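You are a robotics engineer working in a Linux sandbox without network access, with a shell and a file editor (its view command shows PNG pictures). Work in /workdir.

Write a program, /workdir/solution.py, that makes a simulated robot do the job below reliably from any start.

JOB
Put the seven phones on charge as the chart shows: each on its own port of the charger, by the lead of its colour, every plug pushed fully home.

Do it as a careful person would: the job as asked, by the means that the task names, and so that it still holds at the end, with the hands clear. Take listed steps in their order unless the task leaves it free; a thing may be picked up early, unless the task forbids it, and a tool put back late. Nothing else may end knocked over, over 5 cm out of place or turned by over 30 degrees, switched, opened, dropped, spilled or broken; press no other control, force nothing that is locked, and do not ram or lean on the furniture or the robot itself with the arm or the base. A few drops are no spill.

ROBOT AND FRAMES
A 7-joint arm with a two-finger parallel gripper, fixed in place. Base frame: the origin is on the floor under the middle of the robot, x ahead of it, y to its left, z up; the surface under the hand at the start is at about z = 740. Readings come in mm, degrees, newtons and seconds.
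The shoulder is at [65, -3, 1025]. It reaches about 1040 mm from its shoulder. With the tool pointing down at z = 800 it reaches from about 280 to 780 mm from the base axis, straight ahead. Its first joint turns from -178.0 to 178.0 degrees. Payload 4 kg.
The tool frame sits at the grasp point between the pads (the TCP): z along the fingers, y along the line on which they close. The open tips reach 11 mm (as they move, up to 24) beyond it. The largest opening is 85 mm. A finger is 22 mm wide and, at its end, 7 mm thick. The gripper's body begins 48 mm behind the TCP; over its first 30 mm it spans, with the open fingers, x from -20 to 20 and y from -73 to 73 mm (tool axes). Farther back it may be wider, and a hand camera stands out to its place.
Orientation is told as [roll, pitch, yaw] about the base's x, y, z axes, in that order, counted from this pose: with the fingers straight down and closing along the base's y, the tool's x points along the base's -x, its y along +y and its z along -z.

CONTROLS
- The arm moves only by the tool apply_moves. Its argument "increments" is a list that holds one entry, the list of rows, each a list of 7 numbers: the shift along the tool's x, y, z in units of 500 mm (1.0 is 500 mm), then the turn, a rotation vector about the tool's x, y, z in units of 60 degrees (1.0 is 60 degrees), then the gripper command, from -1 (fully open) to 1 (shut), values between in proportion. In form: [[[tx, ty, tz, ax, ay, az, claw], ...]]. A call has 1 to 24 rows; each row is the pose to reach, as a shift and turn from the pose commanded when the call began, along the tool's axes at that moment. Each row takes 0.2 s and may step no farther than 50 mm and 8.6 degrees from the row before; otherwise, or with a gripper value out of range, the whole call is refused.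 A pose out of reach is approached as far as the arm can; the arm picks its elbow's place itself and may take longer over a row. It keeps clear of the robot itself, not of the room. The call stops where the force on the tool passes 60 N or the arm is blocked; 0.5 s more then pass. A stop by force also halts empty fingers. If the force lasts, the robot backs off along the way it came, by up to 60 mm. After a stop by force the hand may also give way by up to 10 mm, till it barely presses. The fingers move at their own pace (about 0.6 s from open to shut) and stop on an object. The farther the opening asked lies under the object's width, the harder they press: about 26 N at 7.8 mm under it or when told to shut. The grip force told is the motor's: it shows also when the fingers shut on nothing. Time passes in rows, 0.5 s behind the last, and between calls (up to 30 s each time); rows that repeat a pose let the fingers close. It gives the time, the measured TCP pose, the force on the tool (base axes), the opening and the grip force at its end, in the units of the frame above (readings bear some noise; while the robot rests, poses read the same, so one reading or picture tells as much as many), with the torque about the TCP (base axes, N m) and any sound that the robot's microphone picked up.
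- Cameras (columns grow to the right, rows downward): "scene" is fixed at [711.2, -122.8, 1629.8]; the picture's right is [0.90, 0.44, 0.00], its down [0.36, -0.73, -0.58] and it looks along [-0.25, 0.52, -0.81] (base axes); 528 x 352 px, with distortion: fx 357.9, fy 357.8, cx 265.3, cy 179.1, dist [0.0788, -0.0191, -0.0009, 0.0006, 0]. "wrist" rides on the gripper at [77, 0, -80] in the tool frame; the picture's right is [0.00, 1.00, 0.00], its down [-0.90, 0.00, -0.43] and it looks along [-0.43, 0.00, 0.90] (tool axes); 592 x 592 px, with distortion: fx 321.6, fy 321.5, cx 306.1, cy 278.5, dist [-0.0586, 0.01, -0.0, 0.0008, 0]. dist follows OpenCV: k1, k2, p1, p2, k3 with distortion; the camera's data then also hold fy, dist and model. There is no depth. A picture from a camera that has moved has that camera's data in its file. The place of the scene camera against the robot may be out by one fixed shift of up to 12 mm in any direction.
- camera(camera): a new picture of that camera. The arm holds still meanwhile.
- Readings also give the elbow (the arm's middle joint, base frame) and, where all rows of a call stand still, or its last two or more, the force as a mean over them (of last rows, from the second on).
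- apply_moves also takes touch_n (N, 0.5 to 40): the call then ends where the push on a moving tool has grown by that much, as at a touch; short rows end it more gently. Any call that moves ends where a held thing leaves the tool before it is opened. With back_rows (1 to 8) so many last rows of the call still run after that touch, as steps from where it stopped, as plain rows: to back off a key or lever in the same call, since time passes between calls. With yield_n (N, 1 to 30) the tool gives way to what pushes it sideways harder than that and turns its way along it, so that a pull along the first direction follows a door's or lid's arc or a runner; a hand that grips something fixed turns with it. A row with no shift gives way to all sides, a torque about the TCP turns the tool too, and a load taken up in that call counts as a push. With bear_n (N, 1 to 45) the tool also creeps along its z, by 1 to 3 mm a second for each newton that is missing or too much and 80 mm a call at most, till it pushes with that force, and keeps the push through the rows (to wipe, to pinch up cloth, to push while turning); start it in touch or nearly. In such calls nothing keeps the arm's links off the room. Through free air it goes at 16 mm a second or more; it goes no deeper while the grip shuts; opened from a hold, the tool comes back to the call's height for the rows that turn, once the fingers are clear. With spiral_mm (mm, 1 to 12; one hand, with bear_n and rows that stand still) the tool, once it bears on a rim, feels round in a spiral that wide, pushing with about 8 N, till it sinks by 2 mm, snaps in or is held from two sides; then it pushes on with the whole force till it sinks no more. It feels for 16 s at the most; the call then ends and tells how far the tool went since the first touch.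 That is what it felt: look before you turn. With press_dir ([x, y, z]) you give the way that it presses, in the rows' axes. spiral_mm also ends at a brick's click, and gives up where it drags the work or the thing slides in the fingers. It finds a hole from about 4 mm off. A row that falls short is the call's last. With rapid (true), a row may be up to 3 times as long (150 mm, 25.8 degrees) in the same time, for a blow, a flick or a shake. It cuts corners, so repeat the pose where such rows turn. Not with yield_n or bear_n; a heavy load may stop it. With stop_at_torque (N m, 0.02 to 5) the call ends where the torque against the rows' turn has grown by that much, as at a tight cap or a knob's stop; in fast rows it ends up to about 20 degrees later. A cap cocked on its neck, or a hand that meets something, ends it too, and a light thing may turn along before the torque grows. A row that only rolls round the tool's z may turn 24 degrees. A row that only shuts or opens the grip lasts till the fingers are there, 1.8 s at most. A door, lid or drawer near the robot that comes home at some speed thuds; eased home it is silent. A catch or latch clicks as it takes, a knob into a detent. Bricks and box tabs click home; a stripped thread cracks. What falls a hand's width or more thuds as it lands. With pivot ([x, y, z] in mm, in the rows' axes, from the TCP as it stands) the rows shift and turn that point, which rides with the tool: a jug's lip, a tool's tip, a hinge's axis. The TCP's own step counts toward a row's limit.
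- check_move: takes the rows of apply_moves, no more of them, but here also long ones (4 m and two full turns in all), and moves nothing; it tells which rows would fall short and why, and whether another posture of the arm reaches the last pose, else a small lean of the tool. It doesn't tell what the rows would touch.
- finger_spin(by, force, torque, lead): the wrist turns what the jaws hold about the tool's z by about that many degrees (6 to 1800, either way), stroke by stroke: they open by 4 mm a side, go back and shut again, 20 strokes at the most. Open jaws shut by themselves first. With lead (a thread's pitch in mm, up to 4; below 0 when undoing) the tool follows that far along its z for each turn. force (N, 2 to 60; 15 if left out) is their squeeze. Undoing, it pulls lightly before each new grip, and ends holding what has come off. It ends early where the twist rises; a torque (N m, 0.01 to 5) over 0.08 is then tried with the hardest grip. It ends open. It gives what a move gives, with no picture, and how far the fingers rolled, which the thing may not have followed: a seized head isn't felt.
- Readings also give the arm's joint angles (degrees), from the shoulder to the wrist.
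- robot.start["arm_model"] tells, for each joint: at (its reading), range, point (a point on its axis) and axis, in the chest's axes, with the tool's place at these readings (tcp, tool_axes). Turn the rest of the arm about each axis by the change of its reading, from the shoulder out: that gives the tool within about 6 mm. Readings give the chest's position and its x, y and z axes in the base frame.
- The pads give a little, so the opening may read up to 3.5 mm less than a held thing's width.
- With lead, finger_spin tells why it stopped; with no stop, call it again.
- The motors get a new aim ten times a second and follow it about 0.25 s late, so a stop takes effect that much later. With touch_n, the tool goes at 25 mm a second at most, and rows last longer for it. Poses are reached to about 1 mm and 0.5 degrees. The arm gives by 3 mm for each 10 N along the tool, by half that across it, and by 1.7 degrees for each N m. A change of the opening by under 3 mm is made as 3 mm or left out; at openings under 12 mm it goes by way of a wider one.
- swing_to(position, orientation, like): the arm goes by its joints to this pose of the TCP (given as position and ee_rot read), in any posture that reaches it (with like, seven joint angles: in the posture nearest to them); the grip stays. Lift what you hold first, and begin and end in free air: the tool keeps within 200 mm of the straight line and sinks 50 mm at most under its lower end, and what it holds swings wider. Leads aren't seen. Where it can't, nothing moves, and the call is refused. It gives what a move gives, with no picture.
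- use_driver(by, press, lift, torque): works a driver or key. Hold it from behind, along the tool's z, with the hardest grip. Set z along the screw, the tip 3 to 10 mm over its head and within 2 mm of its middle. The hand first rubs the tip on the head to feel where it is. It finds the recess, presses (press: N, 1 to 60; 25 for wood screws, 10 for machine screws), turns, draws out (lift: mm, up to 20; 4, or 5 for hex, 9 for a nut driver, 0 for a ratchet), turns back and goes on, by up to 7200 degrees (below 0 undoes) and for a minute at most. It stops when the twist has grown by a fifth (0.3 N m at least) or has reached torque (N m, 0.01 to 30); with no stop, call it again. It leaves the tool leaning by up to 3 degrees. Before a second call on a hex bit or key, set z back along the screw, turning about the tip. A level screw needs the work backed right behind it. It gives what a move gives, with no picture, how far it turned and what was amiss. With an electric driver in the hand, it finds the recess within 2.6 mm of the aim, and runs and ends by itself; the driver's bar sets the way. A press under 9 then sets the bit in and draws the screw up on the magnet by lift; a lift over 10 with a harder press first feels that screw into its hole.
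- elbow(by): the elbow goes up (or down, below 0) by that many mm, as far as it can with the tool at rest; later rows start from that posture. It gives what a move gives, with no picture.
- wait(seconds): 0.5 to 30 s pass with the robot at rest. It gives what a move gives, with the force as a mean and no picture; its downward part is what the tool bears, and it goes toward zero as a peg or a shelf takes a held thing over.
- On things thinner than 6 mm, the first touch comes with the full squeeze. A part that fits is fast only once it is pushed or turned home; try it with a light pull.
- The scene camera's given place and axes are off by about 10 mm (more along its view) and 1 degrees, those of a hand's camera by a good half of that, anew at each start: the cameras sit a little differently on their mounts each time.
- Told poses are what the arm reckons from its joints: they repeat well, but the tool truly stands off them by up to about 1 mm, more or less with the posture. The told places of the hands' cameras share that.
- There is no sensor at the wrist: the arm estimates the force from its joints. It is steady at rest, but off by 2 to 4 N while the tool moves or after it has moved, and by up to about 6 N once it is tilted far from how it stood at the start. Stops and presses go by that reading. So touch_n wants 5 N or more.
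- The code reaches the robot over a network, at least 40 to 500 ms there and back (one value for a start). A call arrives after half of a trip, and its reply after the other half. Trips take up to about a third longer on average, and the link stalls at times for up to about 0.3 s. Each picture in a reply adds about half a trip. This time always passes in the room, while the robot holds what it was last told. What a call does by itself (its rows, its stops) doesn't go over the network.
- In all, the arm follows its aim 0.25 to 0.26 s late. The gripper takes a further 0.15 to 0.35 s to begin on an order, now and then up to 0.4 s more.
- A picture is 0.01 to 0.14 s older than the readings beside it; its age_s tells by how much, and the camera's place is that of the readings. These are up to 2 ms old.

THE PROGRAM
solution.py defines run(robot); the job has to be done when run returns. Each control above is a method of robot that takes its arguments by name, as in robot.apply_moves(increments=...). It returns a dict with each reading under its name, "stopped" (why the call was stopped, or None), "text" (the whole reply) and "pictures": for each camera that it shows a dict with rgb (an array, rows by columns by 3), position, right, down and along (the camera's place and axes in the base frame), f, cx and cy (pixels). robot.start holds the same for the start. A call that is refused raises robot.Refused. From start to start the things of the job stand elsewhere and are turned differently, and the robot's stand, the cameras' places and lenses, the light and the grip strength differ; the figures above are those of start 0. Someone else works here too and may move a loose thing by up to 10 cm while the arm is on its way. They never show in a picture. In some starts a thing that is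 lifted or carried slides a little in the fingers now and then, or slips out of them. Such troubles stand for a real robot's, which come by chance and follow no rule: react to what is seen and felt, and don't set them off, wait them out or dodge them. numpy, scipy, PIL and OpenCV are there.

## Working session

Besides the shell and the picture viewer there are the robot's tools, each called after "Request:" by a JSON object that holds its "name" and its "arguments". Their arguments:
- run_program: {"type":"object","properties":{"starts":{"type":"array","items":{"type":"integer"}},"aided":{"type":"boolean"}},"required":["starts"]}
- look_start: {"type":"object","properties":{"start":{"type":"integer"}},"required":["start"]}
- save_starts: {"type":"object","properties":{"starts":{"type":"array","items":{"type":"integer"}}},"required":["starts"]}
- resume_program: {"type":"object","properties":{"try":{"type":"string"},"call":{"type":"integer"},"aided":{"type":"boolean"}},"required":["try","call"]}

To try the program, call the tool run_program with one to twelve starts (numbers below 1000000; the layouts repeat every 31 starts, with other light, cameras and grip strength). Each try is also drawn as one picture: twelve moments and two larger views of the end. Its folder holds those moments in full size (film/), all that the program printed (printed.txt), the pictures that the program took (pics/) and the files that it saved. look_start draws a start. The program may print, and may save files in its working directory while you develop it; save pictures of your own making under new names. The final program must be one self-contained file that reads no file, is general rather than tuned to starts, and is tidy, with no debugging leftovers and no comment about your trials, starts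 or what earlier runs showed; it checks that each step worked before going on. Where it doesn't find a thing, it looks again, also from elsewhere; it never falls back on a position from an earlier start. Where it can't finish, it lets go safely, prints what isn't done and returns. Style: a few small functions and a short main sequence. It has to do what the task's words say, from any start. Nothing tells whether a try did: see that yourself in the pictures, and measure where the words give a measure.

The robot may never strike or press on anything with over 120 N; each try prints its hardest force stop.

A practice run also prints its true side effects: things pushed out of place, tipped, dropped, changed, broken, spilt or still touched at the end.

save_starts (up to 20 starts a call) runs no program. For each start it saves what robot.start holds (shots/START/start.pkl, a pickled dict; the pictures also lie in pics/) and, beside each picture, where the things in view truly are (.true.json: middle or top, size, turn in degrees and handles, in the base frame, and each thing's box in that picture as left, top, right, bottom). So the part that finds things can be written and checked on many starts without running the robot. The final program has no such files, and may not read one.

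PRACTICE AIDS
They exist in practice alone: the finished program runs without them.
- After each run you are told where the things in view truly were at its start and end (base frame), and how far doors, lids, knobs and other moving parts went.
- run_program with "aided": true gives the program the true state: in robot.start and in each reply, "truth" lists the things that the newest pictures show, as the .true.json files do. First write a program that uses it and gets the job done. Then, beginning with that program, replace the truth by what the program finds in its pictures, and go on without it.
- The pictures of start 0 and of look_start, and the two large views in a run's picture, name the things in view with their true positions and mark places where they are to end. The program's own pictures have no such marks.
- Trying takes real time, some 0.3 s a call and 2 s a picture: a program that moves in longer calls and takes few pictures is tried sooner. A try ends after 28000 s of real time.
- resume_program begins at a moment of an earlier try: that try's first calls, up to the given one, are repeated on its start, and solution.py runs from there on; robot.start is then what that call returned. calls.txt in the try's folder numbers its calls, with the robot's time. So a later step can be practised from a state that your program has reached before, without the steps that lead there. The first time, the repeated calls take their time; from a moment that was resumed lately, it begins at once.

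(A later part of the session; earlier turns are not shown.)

View /workdir/v/a.png

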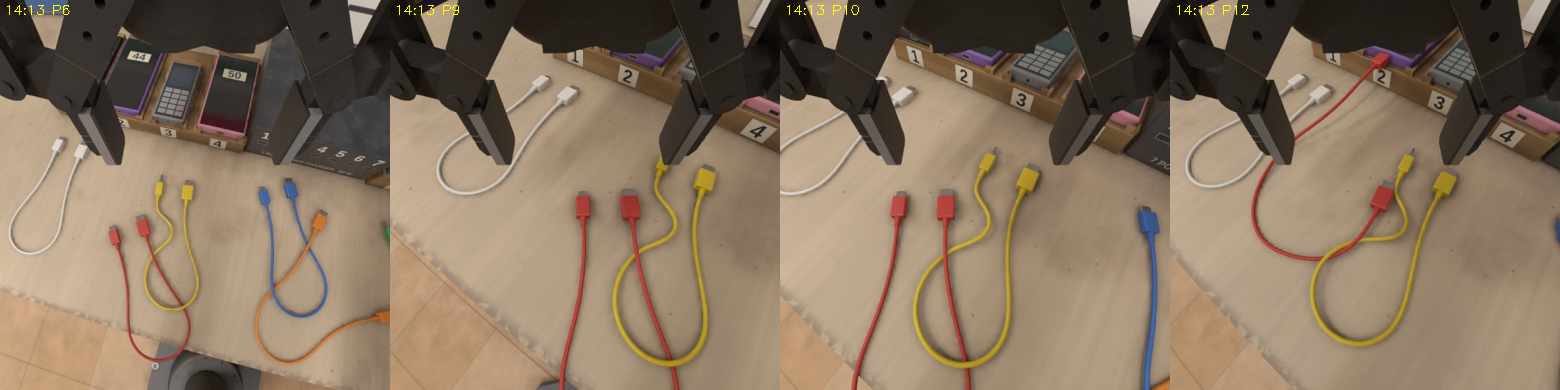

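```bash
cd /workdir && cat parts/base.py
```

```text
import itertools
from collections import namedtuple

import cv2
import numpy as np
from scipy.spatial.transform import Rotation

TABLE = 740.0
BAY_Y = [391, 309, 227, 145, -145, -227, -309]
PORT_Y = [81, 54, 27, 0, -27, -54, -81]
PORT_Z = 38.0
COLOURS = ["white", "red", "yellow", "blue", "orange", "green", "black"]
PHONE_KIND = dict(zip(COLOURS, ["small", "small", "round", "small", "small", "round", "small"]))
KINDS = {"wide": (22, 16, 10), "small": (20, 13.5, 8), "round": (21, 11, 14)}
TINTS = {"red": (0.7, -0.37, -0.33), "orange": (0.54, -0.03, -0.51), "yellow": (0.33, 0.28, -0.61),
         "green": (-0.38, 0.41, -0.03), "blue": (-0.56, -0.2, 0.76)}
SHOULDER = np.array([60.0, 0.0, 1025.0])
DOWN = np.diag([-1.0, 1.0, -1.0])
CAMERA_AT = np.array([76.6, 0.0, -80.4])
CAMERA_AXES = Rotation.from_euler("xyz", [-25.5, 0, 90], degrees=True).as_matrix()
UP = np.array([0.0, 0.0, 1.0])
FINGER_TIP = 24.0

End = namedtuple("End", "colour kind")
Plug = namedtuple("Plug", "end at yaw pitch score wideness")
Grip = namedtuple("Grip", "at angles opening plug")
Job = namedtuple("Job", "arm station lying seated")
ENDS = [End(colour, kind) for colour in COLOURS for kind in (PHONE_KIND[colour], "wide")]


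def turn(yaw, pitch=0.0, roll=0.0):
    return Rotation.from_euler("ZYX", [yaw, pitch, roll], degrees=True).as_matrix()


def wrap(angle):
    return (angle + 180) % 360 - 180


def bearing(point):
    return np.degrees(np.arctan2(point[1] - SHOULDER[1], point[0] - SHOULDER[0]))


def lattice(centre, span, step):
    axes = [c + np.arange(-a, a + 1e-6, b) for c, a, b in zip(centre, span, step)]
    return np.stack(np.meshgrid(*axes), -1).reshape(-1, len(axes))


class View:
    """A picture with the place and lens of its camera."""

    def __init__(self, picture, mount=np.zeros(6)):
        self.rgb = picture["rgb"]
        self.lens = np.array([[picture["f"], 0, picture["cx"]], [0, picture["fy"], picture["cy"]], [0, 0, 1]])
        self.dist = np.array(picture["dist"], float)
        self.hand_axes = np.array([picture[k] for k in ("right", "down", "along")], float).T @ CAMERA_AXES.T
        self.hand = picture["position"] - self.hand_axes @ CAMERA_AT
        self.remount(mount)

    def remount(self, mount):
        axes = self.hand_axes @ Rotation.from_rotvec(mount[3:], degrees=True).as_matrix()
        self.at, self.axes = self.hand + self.hand_axes @ mount[:3] + axes @ CAMERA_AT, axes @ CAMERA_AXES

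    def project(self, points):
        c = (points - self.at) @ self.axes
        xy = np.clip(c[..., :2] / np.maximum(c[..., 2:], 1), -1.6, 1.6)
        x, y, r = xy[..., 0], xy[..., 1], (xy ** 2).sum(-1)
        k1, k2, p1, p2, _ = self.dist
        g = 1 + k1 * r + k2 * r * r
        xy = np.stack([x * g + 2 * p1 * x * y + p2 * (r + 2 * x * x), y * g + 2 * p2 * x * y + p1 * (r + 2 * y * y)], -1)
        return xy * np.diag(self.lens)[:2] + self.lens[:2, 2]

    def rays(self, pixels):
        flat = cv2.undistortPoints(np.asarray(pixels, float).reshape(-1, 1, 2), self.lens, self.dist)[:, 0]
        rays = np.c_[flat, np.ones(len(flat))]
        return rays / np.linalg.norm(rays, axis=1, keepdims=True)

    def sample(self, image, points):
        uv = self.project(points).astype(np.float32)
        return cv2.remap(image, uv[..., 0], uv[..., 1], cv2.INTER_LINEAR, borderValue=[float(np.median(image[::8, ::8]))] * 4)

    def sees(self, points):
        """Which points lie in the picture and are not behind the open fingers."""
        u, v = np.moveaxis(self.project(points), -1, 0)
        return (np.abs(u - 296) < 290) & (v > 6) & ((v < 315) | ((np.abs(u - 306) < 70) & (v < 480)))

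    def shade(self, blur):
        return cv2.GaussianBlur(np.log(self.rgb.astype(np.float32).mean(2) + 10), (0, 0), blur)


class Arm:
    """Straight moves in the base frame. Yaw is not wrapped, so it also tells the winding of the last joint."""

    def __init__(self, robot):
        self.robot, self.reply, self.opening, self.mount = robot, robot.start, 85.0, np.zeros(6)
        self.bias, self.snaps = np.zeros(3), 0
        self.angles = np.array([robot.start["joint angles"][6] - 180 + bearing(robot.start["position"]), 0, 0])
        self.sync()

    def measured(self):
        return self.reply["position"] + self.bias

    def side(self):
        return 1 if self.angles[0] > bearing(self.at) - 180 else -1

    def sync(self):
        roll, pitch, yaw = self.reply["ee_rot"]
        self.at = self.measured()
        self.angles = np.array([self.angles[0] + wrap(yaw - self.angles[0]), pitch, roll])

    def rows(self, poses):
        axes, claw = turn(*self.angles) @ DOWN, float(np.clip(1 - self.opening / 42.5, -1, 1))
        return [[*(axes.T @ (at - self.at) / 500),
                 *(Rotation.from_matrix(axes.T @ turn(*angles) @ DOWN).as_rotvec(degrees=True) / 60), claw]
                for at, angles in poses]

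    def move(self, at=None, angles=None, opening=None, step=45.0, hold=0, **options):
        """Returns whether the move ran to its end."""
        at = self.at if at is None else np.asarray(at, float)
        angles = self.angles if angles is None else np.asarray(angles, float)
        self.opening = self.opening if opening is None else opening
        count = int(max(np.linalg.norm(at - self.at) / step, np.linalg.norm(angles - self.angles) / 7.5)) + 1
        poses = list(zip(np.linspace(self.at, at, count + 1), np.linspace(self.angles, angles, count + 1)))[1:]
        poses += poses[-1:] * hold
        while poses:
            part, poses = poses[:22], poses[22:]
            self.reply = self.robot.apply_moves(increments=[self.rows(part)], **options)
            self.snaps += "snap" in self.reply["text"]
            if self.reply["stopped"] or "out of reach" in self.reply["text"]:
                self.sync()
                return False
            self.at, self.angles = part[-1]
        return True

    def look(self):
        """Takes a picture; from then on the arm counts its position as the picture does."""
        view = View(self.robot.camera(camera="wrist")["pictures"]["wrist"], self.mount)
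        change = view.hand - self.measured()
        self.at, self.bias = self.at + change, self.bias + change
        if np.linalg.norm(self.at - view.hand) > 3:
            self.sync()
        return view

    def look_at(self, target, distance, angles):
        axes = turn(*angles) @ DOWN
        self.move(target - axes @ (CAMERA_AT + distance * CAMERA_AXES[:, 2]), angles, hold=1)
        return self.look()


def place(poses, points):
    """Station points as base points, for each pose (x, y, yaw)."""
    poses = np.atleast_2d(poses)
    c, s = np.cos(np.radians(poses[:, 2:3])), np.sin(np.radians(poses[:, 2:3]))
    x, y, z = np.asarray(points, float).T[:3]
    return np.stack([poses[:, :1] + c * x - s * y, poses[:, 1:2] + s * x + c * y, TABLE + z + 0 * c], -1)


def spot(station, x, y, z):
    return place(station, [(x, y, z)])[0, 0]


def local(station, points):
    return (points - [*station[:2], TABLE]) @ turn(station[2])


def likeness(values, pattern):
    values, pattern = values - values.mean(-1, keepdims=True), pattern - pattern.mean()
    return values @ pattern / np.sqrt((values ** 2).sum(-1) + 1e-3 * len(pattern)) / np.linalg.norm(pattern)


def spot_station(view, poses):
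    """The pose at which the dark charger and phones stand out best from the table, and its score."""
    marks = [(x, y, 68, -1) for x in (12, 70, 120, 190) for y in (-88, -40, 0, 40, 88)]
    marks += [(x, y + d, 47, -1) for y in np.delete(BAY_Y, [2, 5]) for x in (15, 40, 125) for d in (-24, 24)]
    marks += [(x, y, 0, 1) for x in (-15, -45) for y in range(-380, 461, 40)]
    marks += [(x, y, 0, 1) for x in (20, 70, 120) for y in (-390, -420, 470, 500)]
    marks = np.array(marks + [(220, y, 0, 1) for y in (-320, -280, 300, 350, 400)], float)
    for blur in (2, 1):
        shade = view.shade(blur)
        scores = np.concatenate([likeness(view.sample(shade, place(part, marks)), marks[:, 3])
                                 for part in np.array_split(poses, len(poses) // 5000 + 1)])
        best = poses[scores.argmax()]
        poses = lattice(best, (24, 24, 5), (3, 3, 0.5))
    return best, scores.max()
```

```bash
cd /workdir && cat parts/plugs.py
```

```text
def colour_share(view, table, colour):
    """For each pixel, how much it looks like a lead of this colour (0 to 1); table is the table's own colour."""
    ratio = (cv2.GaussianBlur(view.rgb.astype(np.float32), (0, 0), 0.6) + 8) / (table + 8)
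    tint = ratio / ratio.mean(2, keepdims=True) - 1
    if colour not in TINTS:
        cool, light = tint[..., 2] - tint[..., 0], ratio[..., :2].min(2)
        share = np.clip(cool / 0.2 - 0.2, 0, 1) * np.clip(4 - 5 * cool, 0, 1) * np.clip(3 - 15 * tint[..., 1], 0, 1)
        share *= np.clip(light / 0.25 - 2.8 if colour == "white" else 3.2 - light / 0.2, 0, 1)
        if colour == "black":
            share = np.clip(4 * cv2.GaussianBlur(share, (0, 0), 1.4), 0, 1) * np.clip((0.8 - light) / 0.42, 0, 1)
    else:
        wanted = np.array(TINTS[colour])
        along = tint @ wanted / (wanted @ wanted)
        aside = np.linalg.norm(tint - along[..., None] * wanted, axis=2) / np.linalg.norm(wanted)
        share = np.clip(along / 0.6 - 0.25, 0, 1) * np.clip(2.5 - aside / (0.04 + 0.1 * np.abs(along)), 0, 1)
    return share.astype(np.float32)


def plug_match(view, share, end, centres, axes, gap):
    """How well a plug's outline at each pose (body centres, axes) parts the colour from its surroundings."""
    length, width, _ = KINDS[end.kind]
    lowest = 2.5 if end.colour == "white" else -3
    edges = [(x * length, s * width / 2, 0, s) for x in np.linspace(-0.42, 0.42, 8) for s in (-1, 1)]
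    edges += [(length / 2, y * width, 1, 0) for y in np.linspace(-0.4, 0.4, 6)]
    edges += [(-length / 2, y * width, -1, 0) for y in (-0.42, -0.36, 0.36, 0.42)]
    edges = np.array(edges)
    camera = np.einsum("nij,ni->nj", axes, view.at - centres)
    facing = ((camera[:, None, :2] - edges[:, :2]) * edges[:, 2:]).sum(2) > 0
    rim = np.concatenate([np.broadcast_to(edges[:, :2], (*facing.shape, 2)), np.where(facing, lowest, 3.5)[..., None]], 2)
    outward = np.c_[edges[:, 2:], np.zeros(len(edges))] * gap
    stub = np.array([(length / 2 + x, 0, 0) for x in (6, 9, 12, 15)])

    def mean(points):
        return view.sample(share, centres[:, None] + points @ axes.transpose(0, 2, 1)).mean(1)

    return mean(rim - outward) - mean(rim + outward) + 0.3 * (mean(-stub) - mean(stub))


def fit_lying(view, share, end, x, y):
    """The best (score, x, y, yaw) of a plug that lies on the table near x, y."""
    best, blur = (x, y, 0), max(1, np.linalg.norm(view.at - [x, y, TABLE]) / 220)
    for span, step, gap in (((7.5, 7.5, 180), (2.5, 2.5, 15), 2.5), ((3, 3, 12), (1, 1, 3), 1.5), ((1, 1, 4), (0.25, 0.25, 1), blur)):
        poses = lattice(best, span, step)
        axes = Rotation.from_euler("z", poses[:, 2:], degrees=True).as_matrix()
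        scores = plug_match(view, share, end, np.c_[poses[:, :2], np.full(len(poses), TABLE + 4.5)], axes, gap)
        best = poses[scores.argmax()]
    return scores.max(), *best


def table_grid(view, station):
    """Base points 1 mm apart on the table round the station's front, and which of them are in sight."""
    grid = lattice((-115, 40, 4.5), (180, 600, 0), (1, 1, 1))
    free = (grid[:, 0] < -10) | (np.abs(grid[:, 1] - 41) > 420)
    points = place(station, grid).reshape(1201, 361, 3)
    return points, view.sees(points) & free.reshape(1201, 361)


def table_colour(view, station):
    points, seen = table_grid(view, station)
    return np.median(view.sample(view.rgb, points)[seen], 0)


def find_plugs(view, station, colour):
    """What looks like this lead's plugs on the table near the camera."""
    points, seen = table_grid(view, station)
    share = colour_share(view, table_colour(view, station), colour)
    near = np.linalg.norm(points - view.at, axis=2) < view.at[2] - TABLE + 170
    mass = cv2.GaussianBlur(view.sample(share, points) * (seen & near), (0, 0), 4)
    found = []
    while mass.max() > 0.4 and len(found) < 8:
        point = points.reshape(-1, 3)[mass.argmax()]
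        mass[np.linalg.norm(points - point, axis=2) < 18] = 0
        fits = {kind: fit_lying(view, share, End(colour, kind), *point[:2]) for kind in ("wide", PHONE_KIND[colour])}
        kind = max(fits, key=fits.get)
        score, x, y, yaw = fits[kind]
        wideness = fits["wide"][0] - fits[PHONE_KIND[colour]][0]
        found.append(Plug(End(colour, kind), np.array([x, y, TABLE + 4.5]), yaw, 0.0, score, wideness))
    return found


def cable_rise(views, shares, plug, behind):
    """How much higher than on a flat plug the cable runs so far behind the plug's middle."""
    axes, tries = turn(plug.yaw), lattice((0, 13), (5, 17), (0.25, 0.5))
    sight = (views[0].at - plug.at) @ axes / (views[0].at - plug.at)[2]
    middles = plug.at + (tries @ [[0, 1, 0], sight * [0.15, 1, 1]] - [behind, 0, 0]) @ axes.T
    marks = lattice((0, 0, 0), (3, 2.7, 0), (1.5, 1.8, 1))
    seen = sum(view.sample(share, middles[:, None] + marks @ axes.T) for view, share in zip(views, shares))
    scores = seen @ np.where(np.abs(marks[:, 1]) < 2, 1, -1) / len(marks)
    return tries[np.argmax(scores - 0.003 * np.abs(tries).sum(1)), 1]


def fit_tilt(views, station, plug):
    """The plug's pose from the view that found it and one from aside: a raised cable may stand it on its nose."""
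    shares = [colour_share(view, table_colour(view, station), plug.end.colour) for view in views]
    sight = (views[0].at - plug.at) / (views[0].at - plug.at)[2]
    cable, best = cable_rise(views, shares, plug, 27), (0, 0, 0, 5)
    for span, step, gap in (((4, 2, 9, 7), (1, 1, 3, 1), 1.5), ((1, 1, 3, 1), (0.5, 0.25, 1, 0.5), 0.8)):
        poses = lattice(best, span, step)
        angles = np.c_[plug.yaw + poses[:, 2], np.degrees(np.arctan2(cable - poses[:, 3], 27))]
        centres = plug.at + poses[:, :2] @ turn(plug.yaw)[:, :2].T + poses[:, 3:] * sight
        axes = Rotation.from_euler("ZY", angles, degrees=True).as_matrix()
        scores = np.mean([plug_match(view, share, plug.end, centres, axes, gap) for view, share in zip(views, shares)], 0)
        k = scores.argmax()
        best = poses[k]
    (yaw, pitch), (length, _, tip) = angles[k], KINDS[plug.end.kind]
    log(" tilt", best, round(float(pitch)), round(float(scores[k]), 2))
    if scores[k] < 0.7 or (-7 < pitch < 4 and best[3] < 3.5):
        return plug
    feet = np.array([(-length / 2, 0, -4.5), (length / 2, 0, -4.5), (length / 2 + tip, 0, -2.2)])
    rise = max(-(feet @ turn(0, pitch)[2]).min() - 4.5, best[3] - 1.8)
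    return plug._replace(at=centres[k] + (rise - best[3]) * sight, yaw=yaw, pitch=pitch)


def socket(station, end):
    """Where the plug's body has its middle when the plug is home."""
    y = (PORT_Y if end.kind == "wide" else BAY_Y)[COLOURS.index(end.colour)]
    return spot(station, -KINDS[end.kind][0] / 2, y, PORT_Z)


def fit_seated(view, station, end):
    """How well a plug shows at its socket, and how far (mm) it stands out from home."""
    shifts, axes = lattice((-5, 0, 0), (9, 2, 0), (0.25, 0.5, 1)), turn(station[2])
    share = colour_share(view, table_colour(view, station), end.colour)
    scores = plug_match(view, share, end, socket(station, end) + shifts @ axes.T, np.tile(axes, (len(shifts), 1, 1)), 1)
    return scores.max(), -shifts[scores.argmax(), 0]


def blank(view, image, points):
    cv2.fillConvexPoly(image, cv2.convexHull(view.project(points).round().astype(np.int32)), 0)


def cables_at(views, station, plug, points):
    """How much each point looks like cable in all the views, leaving out this plug and the station."""
    length, width, _ = KINDS[plug.end.kind]
    hidden = place(station, lattice((40, local(station, plug.at)[1], 0), (48, 120, 0), (96, 240, 1)))[0]
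    shares = []
    for view in views:
        table = table_colour(view, station)
        images = {colour: colour_share(view, table, colour) for colour in COLOURS}
        for centre, size in (((0, 0, 0), (length / 2 + 1.5, width / 2 + 1.5, 5)), ((-24, 0, 0), (16, 4, 4))):
            blank(view, images[plug.end.colour], plug.at + lattice(centre, size, size) @ turn(plug.yaw, plug.pitch).T)
        blank(view, images["black"], hidden)
        shares.append([np.where(view.sees(points), view.sample(image, points), 1) for image in images.values()])
    return np.min(shares, 0).max(0)
```

```bash
cd /workdir && cat parts/job.py
```

```text
def wound(yaw, at, side):
    """The yaw as the arm counts it with its last joint wound to this side."""
    return bearing(at) + wrap(yaw - bearing(at)) - (360 if side < 0 else 0)


def reachable(at, angles):
    wrist = at + 309.5 * turn(*angles)[:, 2]
    span = np.linalg.norm(wrist - SHOULDER)
    swivel = np.degrees(np.arccos(np.clip((314 ** 2 + span ** 2 - 421 ** 2) / (628 * span), -1, 1)))
    return span < 724 and abs(angles[0] - bearing(wrist) + 180) < 172 + min(0.9 * swivel, 40)


def look_down(arm, target, distance, swing=12):
    """A picture of a place, from as steeply above as the arm reaches."""
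    side = arm.side()
    for pitch in range(10, -45, -5):
        angles = (wound(bearing(target) - swing * side, target, side), pitch, 0)
        at = target - turn(*angles) @ DOWN @ (CAMERA_AT + distance * CAMERA_AXES[:, 2])
        if np.linalg.norm(at + 309.5 * turn(*angles)[:, 2] - SHOULDER) < 700:
            break
    return arm.look_at(target, distance, angles)


def table_views(arm, station, x=-110, shift=0):
    return [look_down(arm, spot(station, x, y + shift, 0), 320) for y in (420, 170, -80, -330)]


def station_guesses(arm):
    anywhere = lattice((450, 200, 20), (450, 700, 90), (20, 20, 5))
    yield spot_station(View(arm.robot.start["pictures"]["scene"]), anywhere)[0]
    for heading in (45, 0, 90, -45):
        yield spot_station(look_down(arm, np.array([*(SHOULDER + turn(heading) @ [600, 0, 0])[:2], TABLE]), 480), anywhere)[0]


def find_station(arm):
    """The station's pose (x, y, yaw) and views of the table before it; also calibrates the hand camera."""
    for station in station_guesses(arm):
        side = arm.side()
        for _ in range(3):
            guess, target = station, spot(station, -30, 30, 0)
            views = [arm.look_at(target, 430, (wound(station[2] - 15 * side, target, side), 0, 0))]
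            station, score = spot_station(views[0], lattice(guess, (160, 160, 12), (10, 10, 3)))
            log("coarse", guess, station, score)
            if np.linalg.norm(station - guess) < 60:
                break
        if score < 0.6:
            continue
        for target, distance, yaw, pitch, roll in (((-20, 60, 40), 220, -60, -10, 10), ((0, 0, 45), 170, -30, -25, 0),
                                                   ((0, 0, 45), 200, -5, -10, 15), ((0, -20, 45), 190, -15, -15, -10)):
            target = spot(station, *np.multiply(target, (1, side, 1)))
            views.append(arm.look_at(target, distance, (wound(station[2] + yaw * side, target, side), pitch, roll * side)))
        views += table_views(arm, station)
        arm.mount, support = fit_mount(views)
        station, score = fit_charger(views[1:5], station)
        log("station", station, score, arm.mount, support)
        if score > 0.2 and support > 30:
            return station, views[5:]
    return None, []


def behind_seated(job, view, plug):
    sockets = [socket(job.station, end) for end in job.seated if end.colour == plug.end.colour]
    return any(np.linalg.norm(np.cross(plug.at - view.at, at - view.at)) < 14 * np.linalg.norm(plug.at - view.at) for at in sockets)


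def note_plugs(job, views, colour):
    """Notes where the views show this lead's plugs lying; returns the ends that were seen."""
    found = [plug for view in views for plug in find_plugs(view, job.station, colour)
             if plug.score > 0.68 and not behind_seated(job, view, plug)]
    found.sort(key=lambda plug: -plug.score)
    found = [a for k, a in enumerate(found) if all(np.linalg.norm(a.at - b.at) > 14 for b in found[:k])]
    log(" seen", colour, [(p.end.kind, local(job.station, p.at)[:2], round(wrap(p.yaw - job.station[2])), round(float(p.score), 2), round(float(p.wideness), 2)) for p in found])
    ends = [end for end in ENDS if end.colour == colour]
    loose = [end for end in ends if end not in job.seated]
    if len(found) > 1 and (len(loose) == 2 or found[1].score > 0.9):
        found = sorted(found[:2], key=lambda plug: plug.wideness)
    else:
        ends = sorted(loose, key=lambda end: unlikeness(job, found[0], end))[:1] if found else []
    for end, plug in zip(ends, found):
        job.lying[end] = plug._replace(end=end)
        job.seated.discard(end)
    return ends


def unlikeness(job, plug, end):
    distance = np.linalg.norm(job.lying[end].at - plug.at) if end in job.lying else 60
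    return min(distance, 60) / 200 + plug.wideness * (-1 if end.kind == "wide" else 1)


def survey(job, views=None):
    """Finds the plugs that are not home, if need be by looking again from other places."""
    job.lying.clear()
    for x, shift in ((-110, 0), (-170, 90), (-50, -90)):
        missing = {end.colour for end in ENDS if end not in job.seated and end not in job.lying}
        views = missing and (views or table_views(job.arm, job.station, x, shift))
        for colour in missing:
            note_plugs(job, views, colour)
        views = None


def check_sockets(job):
    """Looks at every socket and notes which plugs are in; returns how far each of them stands out."""
    arm, station = job.arm, job.station
    views = {y: look_down(arm, spot(station, 5, y, PORT_Z), 200) for y in (350, 186, -186, -300)}
    views[0] = look_down(arm, spot(station, -15, -50 * arm.side(), PORT_Z), 200, swing=90)
    fits = {}
    for end in ENDS:
        y = local(station, socket(station, end))[1]
        fits[end] = fit_seated(views[min(views, key=lambda aim: abs(aim - y))], station, end)
        log(" socket", *end, round(float(fits[end][0]), 2), fits[end][1])
    job.seated.clear()
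    job.seated.update(end for end in ENDS if fits[end][0] > 0.45)
    return {end: fits[end][1] for end in job.seated}


def lane(end):
    """The y of the plug's own strip of the table, over which no other lead hangs before the plug's turn."""
    y = BAY_Y[COLOURS.index(end.colour)]
    return y - 41 * np.sign(y) * (end.kind == "wide")


def tips(at, angles):
    return at - FINGER_TIP * turn(*angles)[:, 2]


def overhang(angles):
    """How far the fingertips' lowest corner lies under their middle."""
    return 11 * abs(np.sin(np.radians(angles[1]))) + 18 * abs(np.sin(np.radians(angles[2])))


def grip_pose(plug, side, skew, pitch, roll):
    length, width, _ = KINDS[plug.end.kind]
    angles = np.array([wound(plug.yaw + skew, plug.at, side), plug.pitch + pitch, roll], float)
    at = plug.at + turn(plug.yaw, plug.pitch) @ [-4, 0, -0.5]
    at[2] = max(at[2], TABLE + 1 + overhang(angles))
    return Grip(at + FINGER_TIP * turn(*angles)[:, 2], angles, width + 8 + length * abs(np.sin(np.radians(skew))), plug)


def carried(grip, at, yaw):
    """The hand's pose that brings the gripped plug level to a new place and yaw."""
    plug = grip.plug
    reach = (grip.at - plug.at) @ turn(plug.yaw, plug.pitch)
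    return at + turn(yaw) @ reach, grip.angles + [wrap(yaw - plug.yaw), -plug.pitch, 0]


def hand_clear(station, at, angles, opening):
    """Whether the hand keeps off the charger, the racks and the phones."""
    parts = [(11, 7, -24), (8, 13, -17), (14, 20, 14), (14, 31, 28), (20, 13, 20), (20, 60, 48)]
    points = np.array([(a * x, b * (y + opening / 2), z) for x, y, z in parts for a in (-1, 1) for b in (-1, 1)])
    x, y, z = local(station, at + points @ turn(*angles).T).T
    top = np.where(x > -2.5, np.where(np.abs(y) < 102, 71, 50), 32)
    return not np.any((x > -8) & (np.abs(y - 41) < 400) & (z < top))


def plan_grip(job, plug, target, ways):
    """The first of these ways (skew, pitch, roll) to grip the plug with which it can be taken to the target."""
    for way, side in itertools.product(ways, (job.arm.side(), -job.arm.side())):
        grip = grip_pose(plug, side, *way)
        if (reachable(grip.at + 40 * UP, grip.angles) and reachable(*carried(grip, target, job.station[2]))
                and hand_clear(job.station, *grip[:3])):
            return grip
    return None


def plugging_grip(job, plug):
    ways = [(0, pitch, 0) for pitch in ([0] if plug.end.kind == "wide" else [0, -10, -15, -20, -25, -30])]
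    return plan_grip(job, plug, socket(job.station, plug.end) + turn(job.station[2]) @ [12, 0, 10], ways)


def moving_grip(job, plug, rest):
    ways = itertools.product((0, 15, -15, 30, -30, 180), (0, -10, -20, -25, -30, -35), (0, 8, -8))
    ways = sorted(ways, key=lambda way: min(abs(way[0]), 40) + abs(way[1]) + 3 * abs(way[2]))
    return plan_grip(job, plug._replace(pitch=0), rest + 40 * UP, ways)


def resting_place(job, end, nearest):
    """A free place in the plug's lane, at this x or farther out, from which it can be plugged in."""
    for x in range(nearest, -230, -10):
        at = spot(job.station, x, lane(end), 4.5)
        free = all(np.linalg.norm(at - plug.at) > 35 for plug in job.lying.values() if plug.end != end)
        if free and plugging_grip(job, Plug(end, spot(job.station, x + 20, lane(end), 4.5), job.station[2], 0, 1, 0)):
            break
    return at


def settle(arm, at, within, **options):
    """Moves, then takes up what the hand stayed short."""
    arm.move(at, **options)
    for _ in range(2):
        miss = at - arm.measured()
        if within < np.abs(miss).max() < 3:
            arm.move(arm.at + 0.6 * miss)


def hover(arm, at, angles, opening=85):
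    """Goes above a pose; the last joint is wound round in the open."""
    over = at + 70 * UP
    while not reachable(over, angles) and np.linalg.norm(over - at) < 150:
        over = over - 10 * turn(bearing(over))[:, 0]
    if abs(angles[0] - arm.angles[0]) > 100:
        middle = (over + arm.at) / 2
        middle = middle + turn(bearing(middle))[:, 0] * min(0, 520 - np.linalg.norm((middle - SHOULDER)[:2]))
        middle[2] = TABLE + 190
        arm.move(middle, (arm.angles[0], 0, 0))
        arm.move(middle, (angles[0], 0, 0))
    arm.move(over, angles, opening=opening, hold=1)


def look_from_aside(arm, grip):
    across = turn(grip.plug.yaw)[:, 1]
    hover(arm, grip.at - 70 * np.copysign(1, across @ (grip.at - SHOULDER)) * across, grip.angles)
    return arm.look()


def way_in(job, views, grip):
    """The shift from the grip at which the shut fingers can come down without meeting a hanging cable."""
    axes, grid = turn(grip.angles[0]), lattice((0, 0, 21.5), (44, 38, 12.5), (1, 1, 5)).reshape(77, 89 * 6, 3)
    cables = cables_at(views, job.station, grip.plug, tips(*grip[:2]) + grid @ axes.T).reshape(77, 89, 6).max(2)
    cables = cv2.blur(cables.astype(np.float32), (27, 19))
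    shifts = [(x, y, 0) for x in range(-30, 31, 5) for y in range(-28, 29, 4)
              if hand_clear(job.station, grip.at + axes @ (x, y, 0), grip.angles, 0)]
    best = min(shifts, key=lambda shift: max(cables[38 + shift[1], 44 + shift[0]], 0.025) + 0.001 * np.linalg.norm(shift))
    log(" way", np.array(best, float), round(float(cables[38, 44]), 3), round(float(cables[38 + best[1], 44 + best[0]]), 3))
    return axes @ best


def holds(arm):
    return arm.reply["gripper_width"] > 8


def let_go(arm, opening):
    arm.move(opening=opening, hold=2)
    arm.move([*arm.at[:2], TABLE + 105], step=12)


def come_down(job, grip, over):
    """Lowers the open fingers round the plug; if a neighbour is in the way, they come down further along and plough in."""
    arm = job.arm
    for along in (0, -38, 32, -58):
        shift = along * turn(grip.angles[0])[:, 0]
        if hand_clear(job.station, grip.at + shift, grip.angles, grip.opening):
            arm.move(over + shift, opening=grip.opening, step=6)
            arm.move(grip.at + shift, step=4, touch_n=8)
            log(" lower", along, arm.measured() - grip.at - shift)
            if (arm.measured() - grip.at)[2] < 2:
                settle(arm, grip.at, 0.8, step=4, touch_n=8)
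                break
            arm.move(over + shift)
    log(" down", arm.measured() - grip.at, arm.reply["wrist_force"])
    return np.linalg.norm(arm.measured() - grip.at) < 3


def pick(job, grip, aside):
    """Comes down shut beside any cable over the plug, brushes it away and takes the plug. Returns the grip or None."""
    arm, plug = job.arm, grip.plug
    over = grip.at + UP * (7.5 + overhang(grip.angles - [0, plug.pitch, 0]))
    hover(arm, grip.at + aside, grip.angles, opening=0)
    arm.move(over + aside + 35 * UP, step=20)
    arm.move(over + aside, step=7, touch_n=10)
    if aside.any():
        arm.move(over, step=5, touch_n=10)
    if come_down(job, grip, over):
        arm.move(opening=0, hold=3)
        log(" shut", arm.measured() - grip.at, arm.reply["gripper_width"], arm.reply["grip_force"])
        if -1.2 < arm.reply["gripper_width"] - KINDS[plug.end.kind][1] < 1.6:
            return grip._replace(at=arm.measured())
    let_go(arm, grip.opening)
    return None


def set_down(job, grip, rest):
    """Lays the held plug at its resting place. Returns whether it was still held there."""
    arm = job.arm
    at, angles = carried(grip, rest, job.station[2])
    if holds(arm) and arm.move(at + 55 * UP, angles, step=20):
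        arm.move(at + 0.5 * UP, step=6, touch_n=8)
    held = holds(arm)
    log(" set down", held, arm.measured() - at)
    at = np.array([*tips(arm.at, arm.angles)[:2], rest[2]])
    job.lying[grip.plug.end] = grip.plug._replace(at=at, yaw=job.station[2], pitch=0)
    let_go(arm, grip.opening)
    return held


def push(arm, way, distance):
    """Pushes firmly, then takes the load off the plug."""
    arm.move(arm.at + way * distance, step=2, touch_n=25)
    log(" pushed", (arm.measured() - _NOTE["home"]) @ turn(_NOTE["station"][2]), arm.reply["wrist_force"] @ turn(_NOTE["station"][2]), arm.reply["gripper_width"], "snap" * ("snap" in arm.reply["text"]), (arm.reply["stopped"] or "")[:60])
    arm.move(arm.at + way * ((arm.measured() - arm.at) @ way + 1), step=5)


def insert(job, grip):
    """Takes the held plug to its socket and pushes it home. Returns whether it snapped in."""
    arm, axes, (_, width, tip) = job.arm, turn(job.station[2]), KINDS[grip.plug.end.kind]
    home, angles = carried(grip, socket(job.station, grip.plug.end), job.station[2])
    before = home + axes @ [-tip - 14, 0, 1]
    if not (arm.move(before + 21 * UP, angles, step=20) and holds(arm)):
        return False
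    arm.move(before, step=5, touch_n=8)
    _NOTE.update(grip=tuple(grip[:3]), plug=(tuple(grip.plug.end), *grip.plug[1:]), home=home)
    arm.look()
    snaps = arm.snaps
    for y, z in ((0, 0.5), (0, 2), (0, -1), (1.3, 0.5), (-1.3, 0.5)):
        settle(arm, home + axes @ [-tip - 2, y, z], 0.6, step=3, touch_n=8)
        log(" lined", (arm.measured() - home) @ axes - [0, y, z - 0.5])
        if not holds(arm):
            return False
        push(arm, axes[:, 0], tip + 16)
        if arm.snaps > snaps:
            let_go(arm, width + 5)
            return True
        arm.move(home + axes @ [-tip - 5, y, z], step=3)
    arm.move(before, step=3)
    arm.move(before + 21 * UP, step=10)
    return False


def press_home(job, end, out):
    """Takes a plug that stands out of its socket and pushes it in."""
    way = turn(job.station[2])[:, 0]
    grip = plugging_grip(job, Plug(end, socket(job.station, end) - out * way, job.station[2], 0, 1, 0))
    log("bring", *end, "press", grip and grip.angles)
    grip = grip and pick(job, grip._replace(opening=grip.opening - 3), np.zeros(3))
    if grip:
        _NOTE.update(home=grip.at + out * way)
        push(job.arm, way, out + 14)
        let_go(job.arm, grip.opening)


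def bring(job, end, to_socket):
    """Takes a plug to its socket, or else to its lane; looks at it afresh before each try."""
    arm, places = job.arm, itertools.cycle((-120, -170, -80))
    rest = resting_place(job, end, next(places))
    for _ in range(10):
        plug = job.lying.get(end)
        grip = plug and (to_socket and plugging_grip(job, plug) or moving_grip(job, plug, rest))
        log("bring", *end, to_socket, grip and grip.angles)
        if not grip:
            return
        _NOTE.update(plug=(tuple(plug.end), *plug[1:]), grip=tuple(grip[:3]))
        hover(arm, *grip[:2])
        views = [arm.look()]
        if end not in note_plugs(job, views, end.colour):
            survey(job)
            continue
        plug = job.lying[end]
        if not to_socket and abs(local(job.station, plug.at)[1] - lane(end)) < 16 and plugging_grip(job, plug):
            return
        if np.linalg.norm(plug.at - grip.plug.at) > 15 or abs(wrap(plug.yaw - grip.plug.yaw)) > 20:
            continue
        views.append(look_from_aside(arm, grip))
        plug = fit_tilt(views, job.station, plug)
        straight = to_socket and plugging_grip(job, plug)
        grip = straight or moving_grip(job, plug, rest)
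        grip = grip and pick(job, grip, way_in(job, views, grip))
        if not grip:
            continue
        arm.move(arm.at + 55 * UP, step=15)
        if straight and holds(arm) and insert(job, grip):
            job.seated.add(end)
            del job.lying[end]
            return
        if set_down(job, grip, rest) and not to_socket:
            return
        rest = resting_place(job, end, next(places))


def spread_out(job):
    """Plugs in the phones and lays the other plugs in their lanes, in an order in which no lead crosses a lying plug."""
    def rank(end):
        leftward = local(job.station, job.lying[end].at)[1] < lane(end)
        return (0, -lane(end)) if leftward else (1, lane(end))

    for end in sorted(job.lying, key=rank):
        bring(job, end, end.kind != "wide")


def plug_in(job):
    """Plugs in what still lies on the table, from the middle outward."""
    for end in sorted(job.lying, key=lambda end: (lane(end) < 0, abs(lane(end)))):
        bring(job, end, True)


def not_home(job):
    outs = check_sockets(job)
    return {end: outs.get(end) for end in ENDS if outs.get(end, np.inf) > 2.2}


def run(robot):
    arm = Arm(robot)
    station, views = find_station(arm)
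    if station is None:
        print("Not done: the charger was not found.")
        return
    job = Job(arm, station, {}, set())
    _NOTE.update(station=station, mount=arm.mount)
    survey(job, views)
    spread_out(job)
    plug_in(job)
    left = not_home(job)
    for _ in range(3):
        if left:
            for end in job.seated & set(left):
                press_home(job, end, left[end])
            survey(job)
            plug_in(job)
            left = not_home(job)
    for end in left:
        print(f"Not done: the {end.kind} {end.colour} plug is not home.")
```

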